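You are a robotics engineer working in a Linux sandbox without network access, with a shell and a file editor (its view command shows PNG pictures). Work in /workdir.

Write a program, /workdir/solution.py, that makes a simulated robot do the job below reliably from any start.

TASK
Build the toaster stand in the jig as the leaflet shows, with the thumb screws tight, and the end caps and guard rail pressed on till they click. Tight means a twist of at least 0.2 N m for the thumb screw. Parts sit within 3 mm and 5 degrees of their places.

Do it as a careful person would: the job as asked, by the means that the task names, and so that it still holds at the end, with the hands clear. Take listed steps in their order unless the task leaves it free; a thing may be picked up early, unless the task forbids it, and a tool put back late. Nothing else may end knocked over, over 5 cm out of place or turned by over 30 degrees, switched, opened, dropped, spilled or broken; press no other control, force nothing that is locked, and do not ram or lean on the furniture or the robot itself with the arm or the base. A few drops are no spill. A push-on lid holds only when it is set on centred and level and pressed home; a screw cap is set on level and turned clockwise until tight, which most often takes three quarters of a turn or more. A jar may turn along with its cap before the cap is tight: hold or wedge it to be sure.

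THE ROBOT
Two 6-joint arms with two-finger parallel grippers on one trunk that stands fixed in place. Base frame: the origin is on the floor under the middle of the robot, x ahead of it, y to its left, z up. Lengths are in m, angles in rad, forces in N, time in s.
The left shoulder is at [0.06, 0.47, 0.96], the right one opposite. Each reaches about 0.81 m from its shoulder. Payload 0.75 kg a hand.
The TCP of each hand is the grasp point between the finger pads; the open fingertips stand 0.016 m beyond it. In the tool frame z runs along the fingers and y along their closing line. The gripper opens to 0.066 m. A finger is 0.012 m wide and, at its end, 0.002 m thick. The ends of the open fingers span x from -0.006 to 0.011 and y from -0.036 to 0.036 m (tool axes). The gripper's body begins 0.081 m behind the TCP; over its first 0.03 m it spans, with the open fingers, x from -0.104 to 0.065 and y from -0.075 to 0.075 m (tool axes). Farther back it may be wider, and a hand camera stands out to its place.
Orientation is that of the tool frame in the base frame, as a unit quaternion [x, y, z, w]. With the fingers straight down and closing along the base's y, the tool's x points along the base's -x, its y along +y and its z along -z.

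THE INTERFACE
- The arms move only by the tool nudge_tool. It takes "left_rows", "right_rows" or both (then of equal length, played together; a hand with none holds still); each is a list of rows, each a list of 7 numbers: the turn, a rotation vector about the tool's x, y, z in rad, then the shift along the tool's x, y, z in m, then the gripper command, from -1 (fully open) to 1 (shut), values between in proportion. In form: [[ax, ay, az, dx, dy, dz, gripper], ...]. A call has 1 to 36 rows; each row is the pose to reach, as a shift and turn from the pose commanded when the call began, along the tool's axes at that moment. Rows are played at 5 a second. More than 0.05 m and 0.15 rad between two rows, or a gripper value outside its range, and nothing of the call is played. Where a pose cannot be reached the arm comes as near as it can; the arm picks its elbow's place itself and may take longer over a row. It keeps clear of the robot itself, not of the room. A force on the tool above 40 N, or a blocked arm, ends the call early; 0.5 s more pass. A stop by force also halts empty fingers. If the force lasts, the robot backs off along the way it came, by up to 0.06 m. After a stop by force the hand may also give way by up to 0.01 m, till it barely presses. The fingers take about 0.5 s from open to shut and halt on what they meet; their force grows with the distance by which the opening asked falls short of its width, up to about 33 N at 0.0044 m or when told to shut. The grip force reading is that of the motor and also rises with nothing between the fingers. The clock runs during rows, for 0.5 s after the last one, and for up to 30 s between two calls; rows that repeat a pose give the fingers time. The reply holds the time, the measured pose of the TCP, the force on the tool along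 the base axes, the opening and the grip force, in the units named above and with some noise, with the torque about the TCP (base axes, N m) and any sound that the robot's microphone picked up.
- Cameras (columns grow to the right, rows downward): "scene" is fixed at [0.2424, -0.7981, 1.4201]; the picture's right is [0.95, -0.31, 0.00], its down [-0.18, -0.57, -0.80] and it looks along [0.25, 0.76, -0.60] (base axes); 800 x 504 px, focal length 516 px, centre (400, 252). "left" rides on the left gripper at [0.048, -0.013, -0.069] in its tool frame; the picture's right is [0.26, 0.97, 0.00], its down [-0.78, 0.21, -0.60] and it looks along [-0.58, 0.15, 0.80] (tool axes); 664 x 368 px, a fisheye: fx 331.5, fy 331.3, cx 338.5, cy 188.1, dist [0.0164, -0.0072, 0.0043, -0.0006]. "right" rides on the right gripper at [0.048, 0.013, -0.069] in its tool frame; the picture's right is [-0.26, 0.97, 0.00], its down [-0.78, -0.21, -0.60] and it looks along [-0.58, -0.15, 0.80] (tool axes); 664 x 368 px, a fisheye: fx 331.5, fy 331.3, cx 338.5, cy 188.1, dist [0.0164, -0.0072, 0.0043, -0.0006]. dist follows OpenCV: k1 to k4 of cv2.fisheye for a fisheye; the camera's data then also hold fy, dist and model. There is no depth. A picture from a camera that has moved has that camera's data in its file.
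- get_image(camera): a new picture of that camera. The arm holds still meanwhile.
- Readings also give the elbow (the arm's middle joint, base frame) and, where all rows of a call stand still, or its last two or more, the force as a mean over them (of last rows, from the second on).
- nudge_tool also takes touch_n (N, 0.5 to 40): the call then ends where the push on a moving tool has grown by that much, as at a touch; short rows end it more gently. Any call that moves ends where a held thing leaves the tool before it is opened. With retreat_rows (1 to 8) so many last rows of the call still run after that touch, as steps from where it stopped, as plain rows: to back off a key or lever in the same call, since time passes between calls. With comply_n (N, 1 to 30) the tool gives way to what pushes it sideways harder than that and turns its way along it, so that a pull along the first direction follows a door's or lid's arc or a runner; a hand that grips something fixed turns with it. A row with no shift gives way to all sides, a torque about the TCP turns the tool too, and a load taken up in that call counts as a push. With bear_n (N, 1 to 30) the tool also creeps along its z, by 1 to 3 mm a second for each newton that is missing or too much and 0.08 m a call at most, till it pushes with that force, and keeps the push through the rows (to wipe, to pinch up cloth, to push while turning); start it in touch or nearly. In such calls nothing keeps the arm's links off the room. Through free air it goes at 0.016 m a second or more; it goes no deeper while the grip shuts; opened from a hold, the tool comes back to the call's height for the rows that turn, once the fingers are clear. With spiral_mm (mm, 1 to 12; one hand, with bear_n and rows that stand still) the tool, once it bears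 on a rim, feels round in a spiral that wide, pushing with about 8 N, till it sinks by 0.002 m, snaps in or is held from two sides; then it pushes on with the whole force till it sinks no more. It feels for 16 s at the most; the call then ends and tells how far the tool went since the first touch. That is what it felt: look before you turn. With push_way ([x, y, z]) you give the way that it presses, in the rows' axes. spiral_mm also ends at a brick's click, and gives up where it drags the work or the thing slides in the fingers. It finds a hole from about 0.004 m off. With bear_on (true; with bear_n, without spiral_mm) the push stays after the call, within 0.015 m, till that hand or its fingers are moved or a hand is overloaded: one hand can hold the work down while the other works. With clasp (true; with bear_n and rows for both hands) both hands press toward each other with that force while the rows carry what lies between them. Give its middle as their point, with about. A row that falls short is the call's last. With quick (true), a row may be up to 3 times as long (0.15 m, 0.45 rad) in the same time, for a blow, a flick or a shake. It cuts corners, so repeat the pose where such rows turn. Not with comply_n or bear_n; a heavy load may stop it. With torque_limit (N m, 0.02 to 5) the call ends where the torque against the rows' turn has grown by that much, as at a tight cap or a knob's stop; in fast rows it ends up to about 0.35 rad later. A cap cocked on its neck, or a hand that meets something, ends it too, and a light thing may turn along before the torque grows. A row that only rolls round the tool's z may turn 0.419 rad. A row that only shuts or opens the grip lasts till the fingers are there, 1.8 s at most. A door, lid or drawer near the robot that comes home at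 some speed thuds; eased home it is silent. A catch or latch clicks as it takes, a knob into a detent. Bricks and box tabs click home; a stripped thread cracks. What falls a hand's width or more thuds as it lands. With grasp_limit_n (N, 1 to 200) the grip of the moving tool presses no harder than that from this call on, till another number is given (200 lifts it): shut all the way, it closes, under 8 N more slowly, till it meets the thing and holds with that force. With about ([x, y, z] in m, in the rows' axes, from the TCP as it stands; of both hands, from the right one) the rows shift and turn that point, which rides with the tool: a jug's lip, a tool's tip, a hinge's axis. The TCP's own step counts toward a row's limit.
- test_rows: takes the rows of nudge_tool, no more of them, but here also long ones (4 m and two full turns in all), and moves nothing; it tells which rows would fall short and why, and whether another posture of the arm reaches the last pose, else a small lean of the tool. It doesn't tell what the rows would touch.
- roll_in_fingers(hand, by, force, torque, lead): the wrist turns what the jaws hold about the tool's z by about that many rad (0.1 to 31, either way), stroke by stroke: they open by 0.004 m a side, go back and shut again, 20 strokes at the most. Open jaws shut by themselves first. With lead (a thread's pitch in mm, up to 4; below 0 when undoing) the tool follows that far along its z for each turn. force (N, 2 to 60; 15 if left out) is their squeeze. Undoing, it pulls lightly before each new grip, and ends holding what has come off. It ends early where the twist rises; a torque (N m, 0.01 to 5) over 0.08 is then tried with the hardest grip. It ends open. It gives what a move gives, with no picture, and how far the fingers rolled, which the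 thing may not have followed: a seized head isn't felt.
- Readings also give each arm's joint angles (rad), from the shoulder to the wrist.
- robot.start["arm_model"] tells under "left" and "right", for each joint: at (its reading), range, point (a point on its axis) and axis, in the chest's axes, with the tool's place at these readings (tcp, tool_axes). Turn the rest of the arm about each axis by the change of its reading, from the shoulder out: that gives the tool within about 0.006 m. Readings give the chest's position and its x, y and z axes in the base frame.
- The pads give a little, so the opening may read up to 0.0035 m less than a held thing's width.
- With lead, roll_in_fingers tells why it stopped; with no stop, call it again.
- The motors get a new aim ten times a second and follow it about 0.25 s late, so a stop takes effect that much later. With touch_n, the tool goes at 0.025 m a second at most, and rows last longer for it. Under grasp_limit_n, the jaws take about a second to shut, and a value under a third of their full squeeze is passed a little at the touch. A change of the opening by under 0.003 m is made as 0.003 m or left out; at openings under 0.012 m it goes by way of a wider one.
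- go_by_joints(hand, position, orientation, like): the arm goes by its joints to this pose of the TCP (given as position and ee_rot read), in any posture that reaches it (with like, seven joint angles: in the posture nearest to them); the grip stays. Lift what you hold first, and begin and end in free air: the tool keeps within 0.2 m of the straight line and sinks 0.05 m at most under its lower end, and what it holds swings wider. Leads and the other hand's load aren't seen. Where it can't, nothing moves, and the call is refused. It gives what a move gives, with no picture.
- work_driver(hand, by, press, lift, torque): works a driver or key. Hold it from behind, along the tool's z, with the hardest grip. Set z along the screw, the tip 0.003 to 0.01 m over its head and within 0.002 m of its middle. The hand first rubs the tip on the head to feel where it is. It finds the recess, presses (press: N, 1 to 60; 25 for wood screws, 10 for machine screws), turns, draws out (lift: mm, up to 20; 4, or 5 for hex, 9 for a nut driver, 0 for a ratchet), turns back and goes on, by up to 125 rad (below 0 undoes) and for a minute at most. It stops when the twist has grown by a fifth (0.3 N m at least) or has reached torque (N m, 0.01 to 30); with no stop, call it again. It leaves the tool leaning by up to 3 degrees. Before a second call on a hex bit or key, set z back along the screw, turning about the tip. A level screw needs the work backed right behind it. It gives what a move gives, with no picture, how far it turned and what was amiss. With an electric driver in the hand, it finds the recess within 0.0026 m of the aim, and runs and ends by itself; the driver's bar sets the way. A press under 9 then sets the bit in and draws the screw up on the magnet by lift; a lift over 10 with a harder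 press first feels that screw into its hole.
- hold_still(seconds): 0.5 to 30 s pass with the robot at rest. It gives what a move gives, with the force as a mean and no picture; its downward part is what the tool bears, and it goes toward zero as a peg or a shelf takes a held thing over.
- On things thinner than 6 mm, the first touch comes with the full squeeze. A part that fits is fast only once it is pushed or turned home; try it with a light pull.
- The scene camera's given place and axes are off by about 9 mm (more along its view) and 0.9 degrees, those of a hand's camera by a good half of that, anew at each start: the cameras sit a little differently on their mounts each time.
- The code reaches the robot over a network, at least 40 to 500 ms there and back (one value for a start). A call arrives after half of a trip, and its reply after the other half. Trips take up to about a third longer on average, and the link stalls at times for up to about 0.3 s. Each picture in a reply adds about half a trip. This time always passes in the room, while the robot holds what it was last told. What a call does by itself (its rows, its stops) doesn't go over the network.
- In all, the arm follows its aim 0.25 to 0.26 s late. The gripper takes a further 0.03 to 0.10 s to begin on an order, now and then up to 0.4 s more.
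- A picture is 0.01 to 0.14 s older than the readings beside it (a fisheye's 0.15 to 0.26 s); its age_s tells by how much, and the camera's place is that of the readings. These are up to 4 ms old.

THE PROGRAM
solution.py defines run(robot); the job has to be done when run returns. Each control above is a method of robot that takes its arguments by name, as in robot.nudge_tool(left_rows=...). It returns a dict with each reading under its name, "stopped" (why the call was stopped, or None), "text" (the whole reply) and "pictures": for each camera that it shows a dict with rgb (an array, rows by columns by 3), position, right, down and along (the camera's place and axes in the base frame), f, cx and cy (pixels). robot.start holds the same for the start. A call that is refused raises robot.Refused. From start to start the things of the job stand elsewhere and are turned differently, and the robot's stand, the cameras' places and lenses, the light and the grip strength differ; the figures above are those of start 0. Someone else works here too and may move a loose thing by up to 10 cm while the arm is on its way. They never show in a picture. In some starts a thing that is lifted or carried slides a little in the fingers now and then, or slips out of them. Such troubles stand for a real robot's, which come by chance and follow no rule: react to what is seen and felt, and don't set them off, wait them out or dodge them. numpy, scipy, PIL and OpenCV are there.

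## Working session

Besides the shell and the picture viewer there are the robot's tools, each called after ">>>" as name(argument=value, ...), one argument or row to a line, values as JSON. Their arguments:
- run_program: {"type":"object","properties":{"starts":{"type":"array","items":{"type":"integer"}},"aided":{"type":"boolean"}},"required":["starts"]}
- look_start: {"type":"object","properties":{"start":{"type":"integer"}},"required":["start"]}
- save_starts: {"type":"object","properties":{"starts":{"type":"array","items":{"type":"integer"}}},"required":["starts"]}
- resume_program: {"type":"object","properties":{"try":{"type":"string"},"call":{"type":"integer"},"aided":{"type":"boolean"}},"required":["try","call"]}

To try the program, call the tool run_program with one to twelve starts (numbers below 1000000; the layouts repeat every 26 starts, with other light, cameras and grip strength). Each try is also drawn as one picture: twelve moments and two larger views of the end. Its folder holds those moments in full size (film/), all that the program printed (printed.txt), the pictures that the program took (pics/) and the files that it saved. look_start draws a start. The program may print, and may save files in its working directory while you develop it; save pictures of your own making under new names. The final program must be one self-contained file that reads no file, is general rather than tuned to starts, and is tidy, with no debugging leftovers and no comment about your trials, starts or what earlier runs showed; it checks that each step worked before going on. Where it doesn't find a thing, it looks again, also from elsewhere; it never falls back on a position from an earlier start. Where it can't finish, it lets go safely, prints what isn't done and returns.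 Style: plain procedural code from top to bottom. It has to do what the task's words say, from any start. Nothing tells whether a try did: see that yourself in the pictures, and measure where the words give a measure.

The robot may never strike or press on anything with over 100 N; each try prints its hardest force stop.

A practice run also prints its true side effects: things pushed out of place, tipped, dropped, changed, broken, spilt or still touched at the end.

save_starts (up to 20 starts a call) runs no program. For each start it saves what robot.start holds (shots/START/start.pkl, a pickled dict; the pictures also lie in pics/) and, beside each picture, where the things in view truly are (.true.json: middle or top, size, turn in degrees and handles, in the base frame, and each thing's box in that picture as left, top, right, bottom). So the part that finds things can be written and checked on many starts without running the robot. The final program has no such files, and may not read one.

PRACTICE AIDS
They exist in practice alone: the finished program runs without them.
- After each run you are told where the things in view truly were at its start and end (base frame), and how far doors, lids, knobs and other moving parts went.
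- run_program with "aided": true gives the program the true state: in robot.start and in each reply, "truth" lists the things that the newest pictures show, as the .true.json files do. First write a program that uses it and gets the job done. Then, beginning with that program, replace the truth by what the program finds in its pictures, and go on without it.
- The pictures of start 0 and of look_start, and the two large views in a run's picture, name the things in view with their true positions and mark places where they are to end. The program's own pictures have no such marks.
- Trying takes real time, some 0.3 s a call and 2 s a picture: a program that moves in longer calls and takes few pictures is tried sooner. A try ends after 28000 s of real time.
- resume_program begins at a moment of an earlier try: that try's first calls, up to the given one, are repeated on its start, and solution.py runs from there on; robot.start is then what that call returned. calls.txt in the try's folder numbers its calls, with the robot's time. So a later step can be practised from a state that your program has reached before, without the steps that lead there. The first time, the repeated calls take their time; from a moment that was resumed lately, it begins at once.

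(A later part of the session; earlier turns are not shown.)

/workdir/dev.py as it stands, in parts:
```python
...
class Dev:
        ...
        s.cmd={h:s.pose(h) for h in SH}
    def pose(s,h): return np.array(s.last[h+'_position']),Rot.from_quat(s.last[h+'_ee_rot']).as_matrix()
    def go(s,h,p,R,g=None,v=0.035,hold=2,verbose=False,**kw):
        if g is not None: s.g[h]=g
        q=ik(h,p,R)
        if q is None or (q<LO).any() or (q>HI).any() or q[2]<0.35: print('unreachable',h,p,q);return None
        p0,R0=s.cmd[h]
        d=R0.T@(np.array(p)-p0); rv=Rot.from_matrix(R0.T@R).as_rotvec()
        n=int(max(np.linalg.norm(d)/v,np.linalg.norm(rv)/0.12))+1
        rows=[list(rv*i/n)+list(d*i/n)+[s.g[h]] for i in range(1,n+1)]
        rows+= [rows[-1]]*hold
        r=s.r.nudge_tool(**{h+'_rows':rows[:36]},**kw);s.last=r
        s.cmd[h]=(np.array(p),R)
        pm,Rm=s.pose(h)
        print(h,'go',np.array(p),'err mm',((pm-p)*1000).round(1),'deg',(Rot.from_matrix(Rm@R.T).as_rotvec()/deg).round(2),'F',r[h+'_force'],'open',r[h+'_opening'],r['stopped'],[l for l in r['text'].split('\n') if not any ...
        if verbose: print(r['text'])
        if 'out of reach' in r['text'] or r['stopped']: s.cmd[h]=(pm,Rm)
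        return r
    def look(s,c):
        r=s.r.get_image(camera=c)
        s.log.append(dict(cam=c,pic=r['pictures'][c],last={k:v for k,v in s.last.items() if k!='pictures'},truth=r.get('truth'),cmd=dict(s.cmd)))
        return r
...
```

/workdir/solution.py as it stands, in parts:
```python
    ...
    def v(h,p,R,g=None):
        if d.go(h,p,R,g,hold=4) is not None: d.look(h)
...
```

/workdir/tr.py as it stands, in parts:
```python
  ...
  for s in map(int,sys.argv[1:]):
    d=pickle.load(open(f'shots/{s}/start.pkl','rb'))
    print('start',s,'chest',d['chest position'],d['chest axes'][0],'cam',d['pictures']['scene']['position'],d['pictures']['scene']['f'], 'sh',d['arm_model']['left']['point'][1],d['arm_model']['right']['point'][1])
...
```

View /workdir/v/c.png

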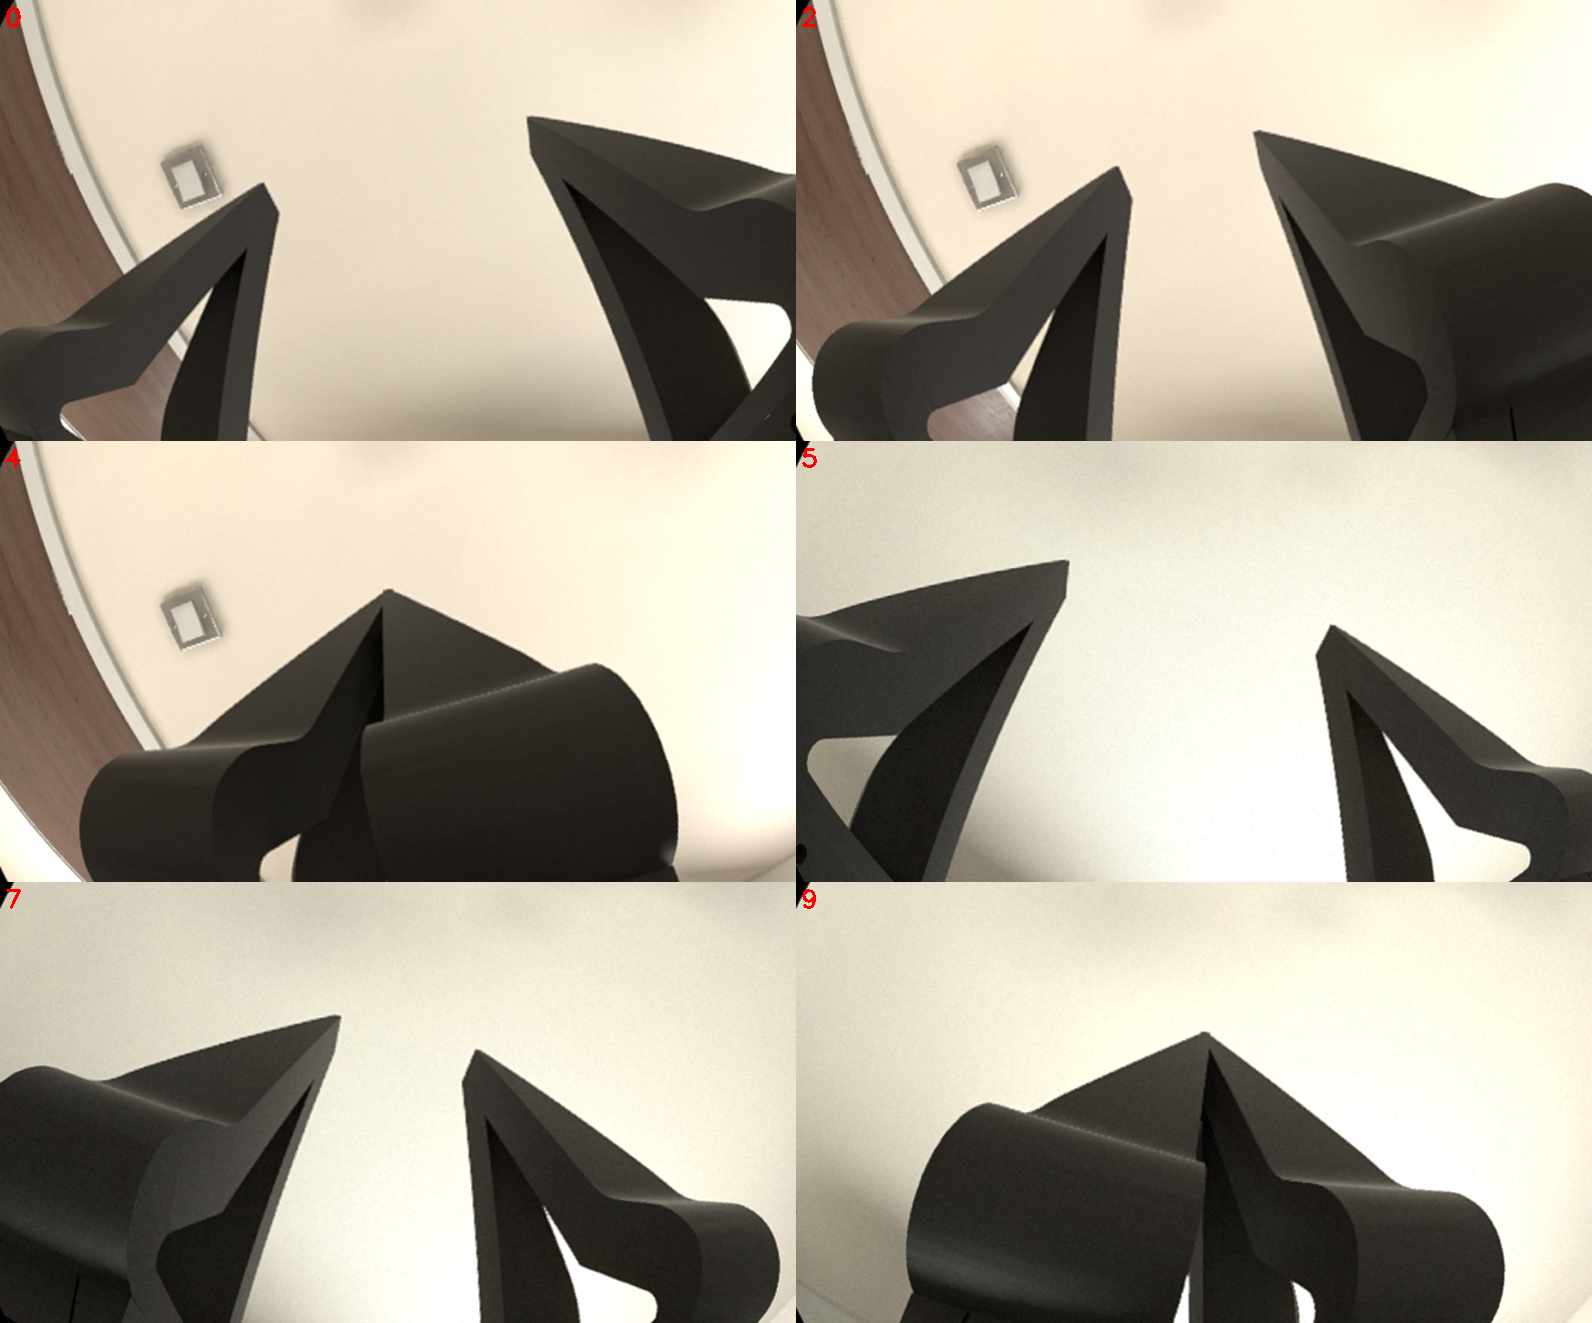

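View /workdir/v/d.png

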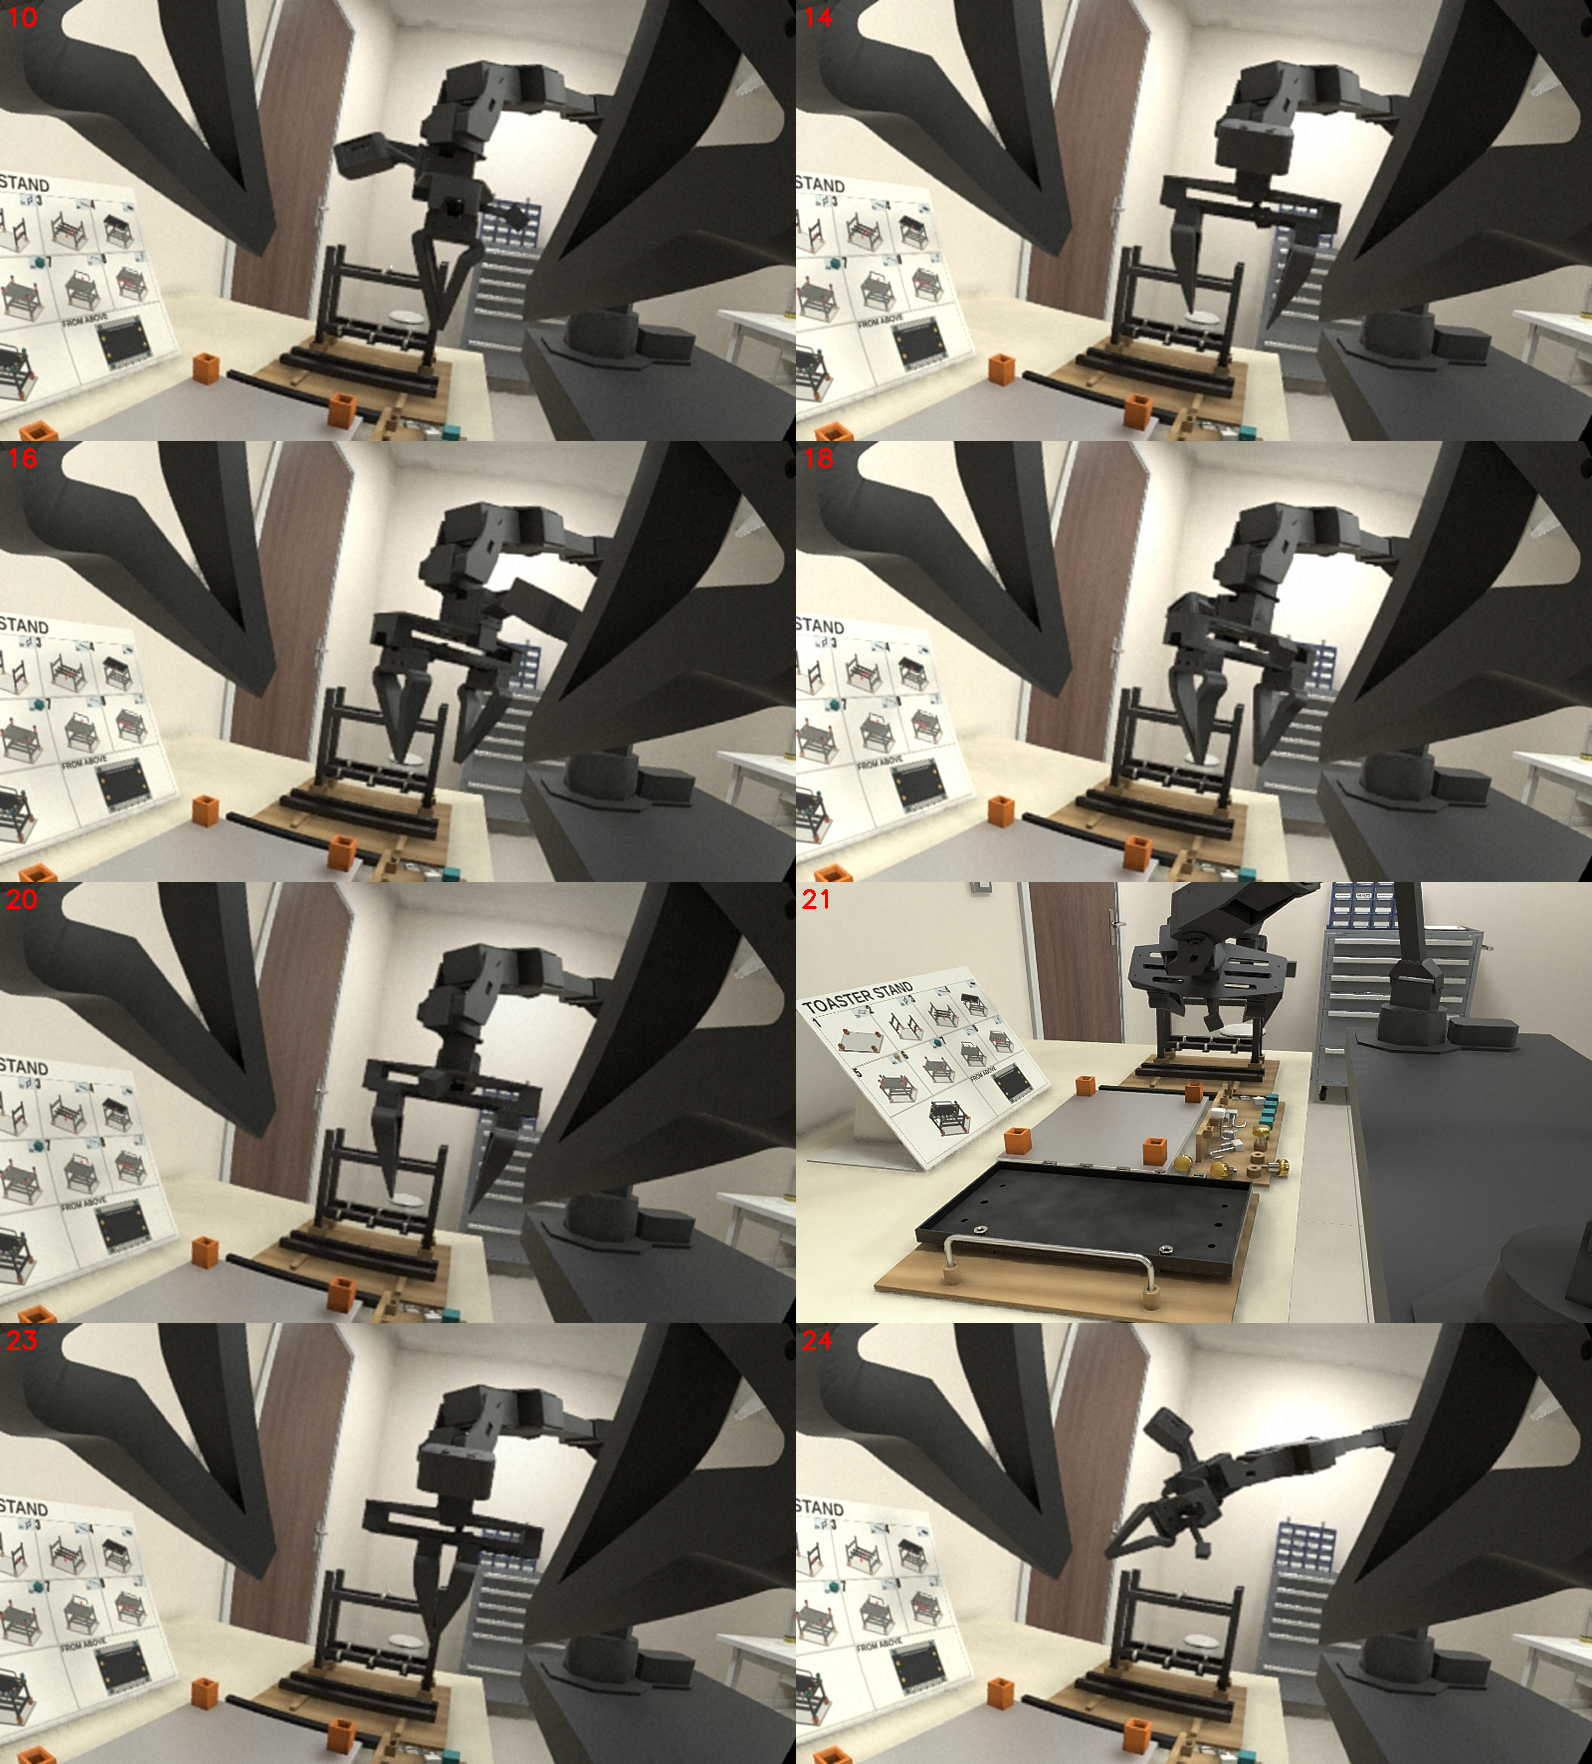

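```bash
cd /workdir; python3 - <<'E'
import pickle,numpy as np,cv2
from dev import *
log=pickle.load(open('runs/006_start13/log.pkl','rb'))
def camtool(e):
    h=e['cam'];l=e['last'];R=Rot.from_quat(l[h+'_ee_rot']).as_matrix();p=np.array(l[h+'_position']);c=e['pic']
    return R.T@(c['position']-p),R.T@np.array([c['right'],c['down'],c['along']]).T
for i in (0,1,5,6): print(camtool(log[i]),log[i]['pic']['f'],log[i]['last'][log[i]['cam']+'_opening'])
for s in range(6):
    d=pickle.load(open(f'shots/{s}/start.pkl','rb'))
    for h in('left','right'):
        p,R=camtool(dict(cam=h,last=d,pic=d['pictures'][h]));c=d['pictures'][h]
        print(s,h,p,R[:,2],R[:,0],c['f'],c['fy'],c['cx'],c['cy'],c['dist'],c['rgb'].shape)
ims=[]
for i in (0,2):
    im=np.ascontiguousarray(log[i]['pic']['rgb'][:,:,::-1]);im=(255*(im/255.)**0.5).astype(np.uint8)
    im=cv2.resize(im,None,fx=2.5,fy=2.5,interpolation=cv2.INTER_CUBIC)
    for x in range(0,664,50): cv2.line(im,(int((x+.5)*2.5),0),(int((x+.5)*2.5),2000),(255,150,0),1);cv2.putText(im,str(x),(int(x*2.5)+3,15),0,.5,(0,0,255))
    for y in range(0,368,50): cv2.line(im,(0,int((y+.5)*2.5)),(2000,int((y+.5)*2.5)),(255,150,0),1);cv2.putText(im,str(y),(3,int(y*2.5)-3),0,.5,(0,0,255))
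    ims.append(im[200:] if 0 else im)
cv2.imwrite('v/c.png',np.vstack(ims))
E
```

```text
(array([ 0.0483,  0.0123, -0.07  ]), array([[-0.2565, -0.7757, -0.5766],
       [ 0.9665, -0.2048, -0.1546],
       [ 0.0017, -0.597 ,  0.8023]])) 331.5 0.066
(array([ 0.0481,  0.0123, -0.0698]), array([[-0.2559, -0.7758, -0.5768],
       [ 0.9667, -0.2041, -0.1544],
       [ 0.0021, -0.5972,  0.8021]])) 331.5 0.05
(array([ 0.048 , -0.0113, -0.0694]), array([[ 0.257 , -0.7753, -0.5769],
       [ 0.9663,  0.2065,  0.153 ],
       [ 0.0006, -0.5968,  0.8024]])) 331.5 0.066
(array([ 0.048 , -0.0113, -0.0695]), array([[ 0.2571, -0.7761, -0.5759],
       [ 0.9663,  0.2066,  0.1529],
       [ 0.0003, -0.5959,  0.8031]])) 331.5 0.05
0 left [ 0.049  -0.013  -0.0692] [-0.5748  0.1518  0.8041] [0.257  0.9665 0.0013] 331.5 331.3 338.5 188.1 [ 0.0164 -0.0072  0.0043 -0.0006] (368, 664, 3)
0 right [ 0.0476  0.0121 -0.0691] [-0.575  -0.1545  0.8034] [-0.2571  0.9664  0.0019] 331.5 331.3 338.5 188.1 [ 0.0164 -0.0072  0.0043 -0.0006] (368, 664, 3)
1 left [ 0.0464 -0.0125 -0.0696] [-0.5775  0.1529  0.8019] [ 0.2554  0.9669 -0.0004] 331.5 331.3 338.5 188.1 [ 0.0164 -0.0072  0.0043 -0.0006] (368, 664, 3)
1 right [ 0.0484  0.0132 -0.0689] [-0.5766 -0.1543  0.8023] [-0.2581  0.9661  0.0005] 331.5 331.3 338.5 188.1 [ 0.0164 -0.0072  0.0043 -0.0006] (368, 664, 3)
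2 left [ 0.0464 -0.0133 -0.0693] [-0.5752  0.1524  0.8036] [0.2581 0.9662 0.0015] 331.5 331.3 338.5 188.1 [ 0.0164 -0.0072  0.0043 -0.0006] (368, 664, 3)
2 right [ 0.0474  0.0131 -0.0689] [-0.5767 -0.1535  0.8024] [-0.2554  0.9668  0.0012] 331.5 331.3 338.5 188.1 [ 0.0164 -0.0072  0.0043 -0.0006] (368, 664, 3)
3 left [ 0.0483 -0.0137 -0.0693] [-0.5768  0.1521  0.8027] [0.257  0.9664 0.0014] 331.5 331.3 338.5 188.1 [ 0.0164 -0.0072  0.0043 -0.0006] (368, 664, 3)
3 right [ 0.0474  0.0123 -0.0689] [-0.5776 -0.1519  0.8021] [-0.2548  0.967  -0.0005] 331.5 331.3 338.5 188.1 [ 0.0164 -0.0072  0.0043 -0.0006] (368, 664, 3)
4 left [ 0.0484 -0.0142 -0.0692] [-0.5785  0.1532  0.8011] [ 0.2554  0.9668 -0.0005] 331.5 331.3 338.5 188.1 [ 0.0164 -0.0072  0.0043 -0.0006] (368, 664, 3)
4 right [ 0.0469  0.0122 -0.069 ] [-0.5771 -0.1531  0.8021] [-0.2575  0.9663 -0.0009] 331.5 331.3 338.5 188.1 [ 0.0164 -0.0072  0.0043 -0.0006] (368, 664, 3)
5 left [ 0.0467 -0.0134 -0.0696] [-0.5754  0.1521  0.8035] [0.256  0.9667 0.0003] 331.5 331.3 338.5 188.1 [ 0.0164 -0.0072  0.0043 -0.0006] (368, 664, 3)
5 right [ 0.047   0.013  -0.0689] [-0.5756 -0.1545  0.8029] [-0.2566  0.9665  0.002 ] 331.5 331.3 338.5 188.1 [ 0.0164 -0.0072  0.0043 -0.0006] (368, 664, 3)
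```

View /workdir/v/c.png

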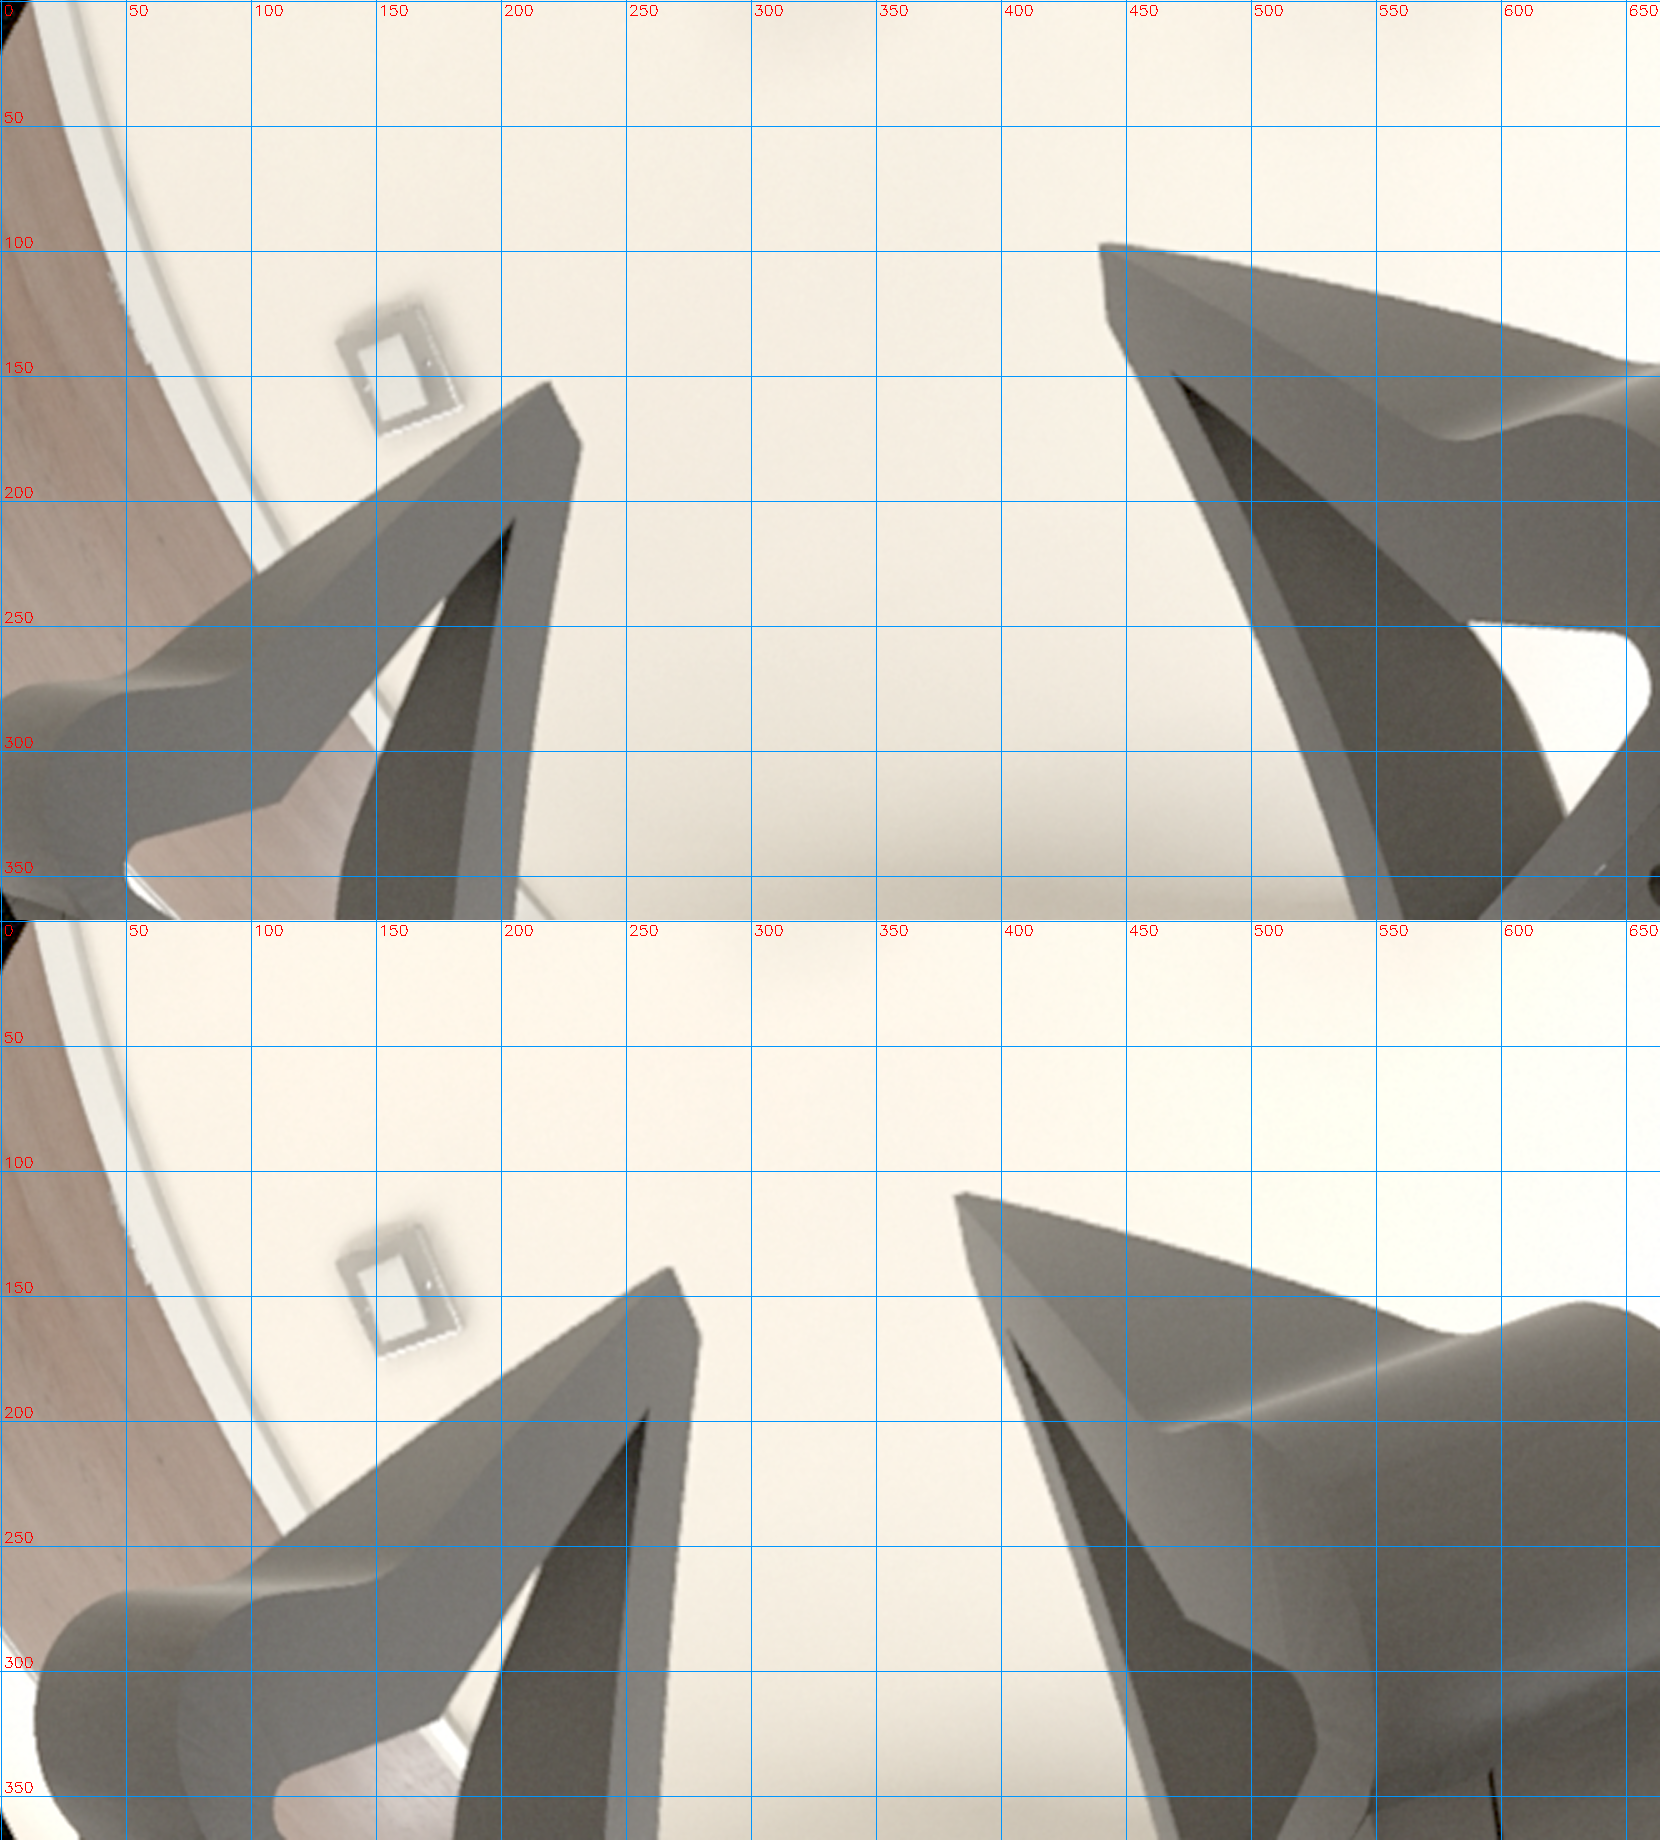

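```bash
cd /workdir; python3 - <<'E'
import pickle,numpy as np,cv2
from dev import *
log=pickle.load(open('runs/006_start13/log.pkl','rb'))
c=log[0]['pic'];K=np.array([[c['f'],0,c['cx']],[0,c['fy'],c['cy']],[0,0,1]])
p=np.array([0.0483,0.0123,-0.07]);R=np.array([[-0.2565,-0.7757,-0.5766],[0.9665,-0.2048,-0.1546],[0.0017,-0.597,0.8023]])
def ray(u):
    x=cv2.fisheye.undistortPoints(np.array([[u]],float),K,c['dist'])[0,0];v=R@[x[0],x[1],1];return v/np.linalg.norm(v)
def tri(obs):
    A=np.zeros((3,3));b=np.zeros(3);L=[]
    for (x,y),side,op in obs:
        u=(x/2.5-.5,(y-(920 if y>920 else 0))/2.5-.5);v=ray(u);o=p.copy()
        v[1]*=side;o[1]=o[1]*side-op/2
        M=np.eye(3)-np.outer(v,v);A+=M;b+=M@o;L.append((M,o))
    X=np.linalg.solve(A,b);return (X*1000).round(1),[round(np.linalg.norm(M@(X-o))*1000,2) for M,o in L]
def f(n,a,b,c_,d): print(n,tri([o for o in [(a,-1,.066),(b,1,.066),(c_,-1,.033),(d,1,.033)] if o[0]]))
f('A',(551,382),(1099,244),(673,1268),(954,1195))
f('B',(582,445),(1108,320),(701,1337),(970,1267))
f('notch',(516,515),(1170,369),(650,1405),(1005,1326))
f('knee in',(281,801),(1467,622),(440,1719),(1187,1620))
f('crease in',(240,676),(1445,440),(378,1580),(1160,1432))
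f('crease out',(125,678),(1625,360),(222,1583),(1455,1333))
f('bulge in',(70,715),(1585,413),(225,1607),(1235,1422))
f('bulge out',None,None,(110,1592),(1585,1302)) 
# inner edge on the plane y=0
for (x,y),side,op in [((515,915),-1,.066),((1357,915),1,.066),((657,1835),-1,.033),((1147,1835),1,.033),((545,650),-1,.066),((1250,622),1,.066)]:
    u=(x/2.5-.5,(y-(920 if y>920 else 0))/2.5-.5);v=ray(u);t=(side*op/2-p[1])/v[1];print(((p+t*v)*1000).round(1))
E
```

```text
A (array([15.1, -2.9,  4. ]), [np.float64(0.47), np.float64(1.49), np.float64(1.46), np.float64(0.48)])
B (array([ 6.8, -2.9,  3.8]), [np.float64(0.48), np.float64(1.54), np.float64(1.51), np.float64(0.65)])
notch (array([  9.6,  -1.3, -11.6]), [np.float64(0.36), np.float64(1.44), np.float64(1.34), np.float64(0.43)])
knee in (array([ 15.5,   3.2, -47.9]), [np.float64(0.29), np.float64(0.73), np.float64(0.88), np.float64(0.15)])
crease in (array([ 23.5,   3.1, -43.4]), [np.float64(0.66), np.float64(1.16), np.float64(1.56), np.float64(0.25)])
crease out (array([ 24.4,  18.1, -42.6]), [np.float64(0.56), np.float64(2.17), np.float64(1.35), np.float64(0.91)])
bulge in (array([ 31.9,   2.1, -53.1]), [np.float64(0.84), np.float64(1.67), np.float64(0.56), np.float64(0.82)])
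bulge out (array([ 30.6,  19.8, -49.7]), [np.float64(0.02), np.float64(0.02)])
[ -9.6 -33.  -43.8]
[ -9.8  33.  -52.6]
[ -5.  -16.5 -45.8]
[  8.5  16.5 -55.2]
[ -3.2 -33.  -17.7]
[ -8.   33.  -25.6]
```

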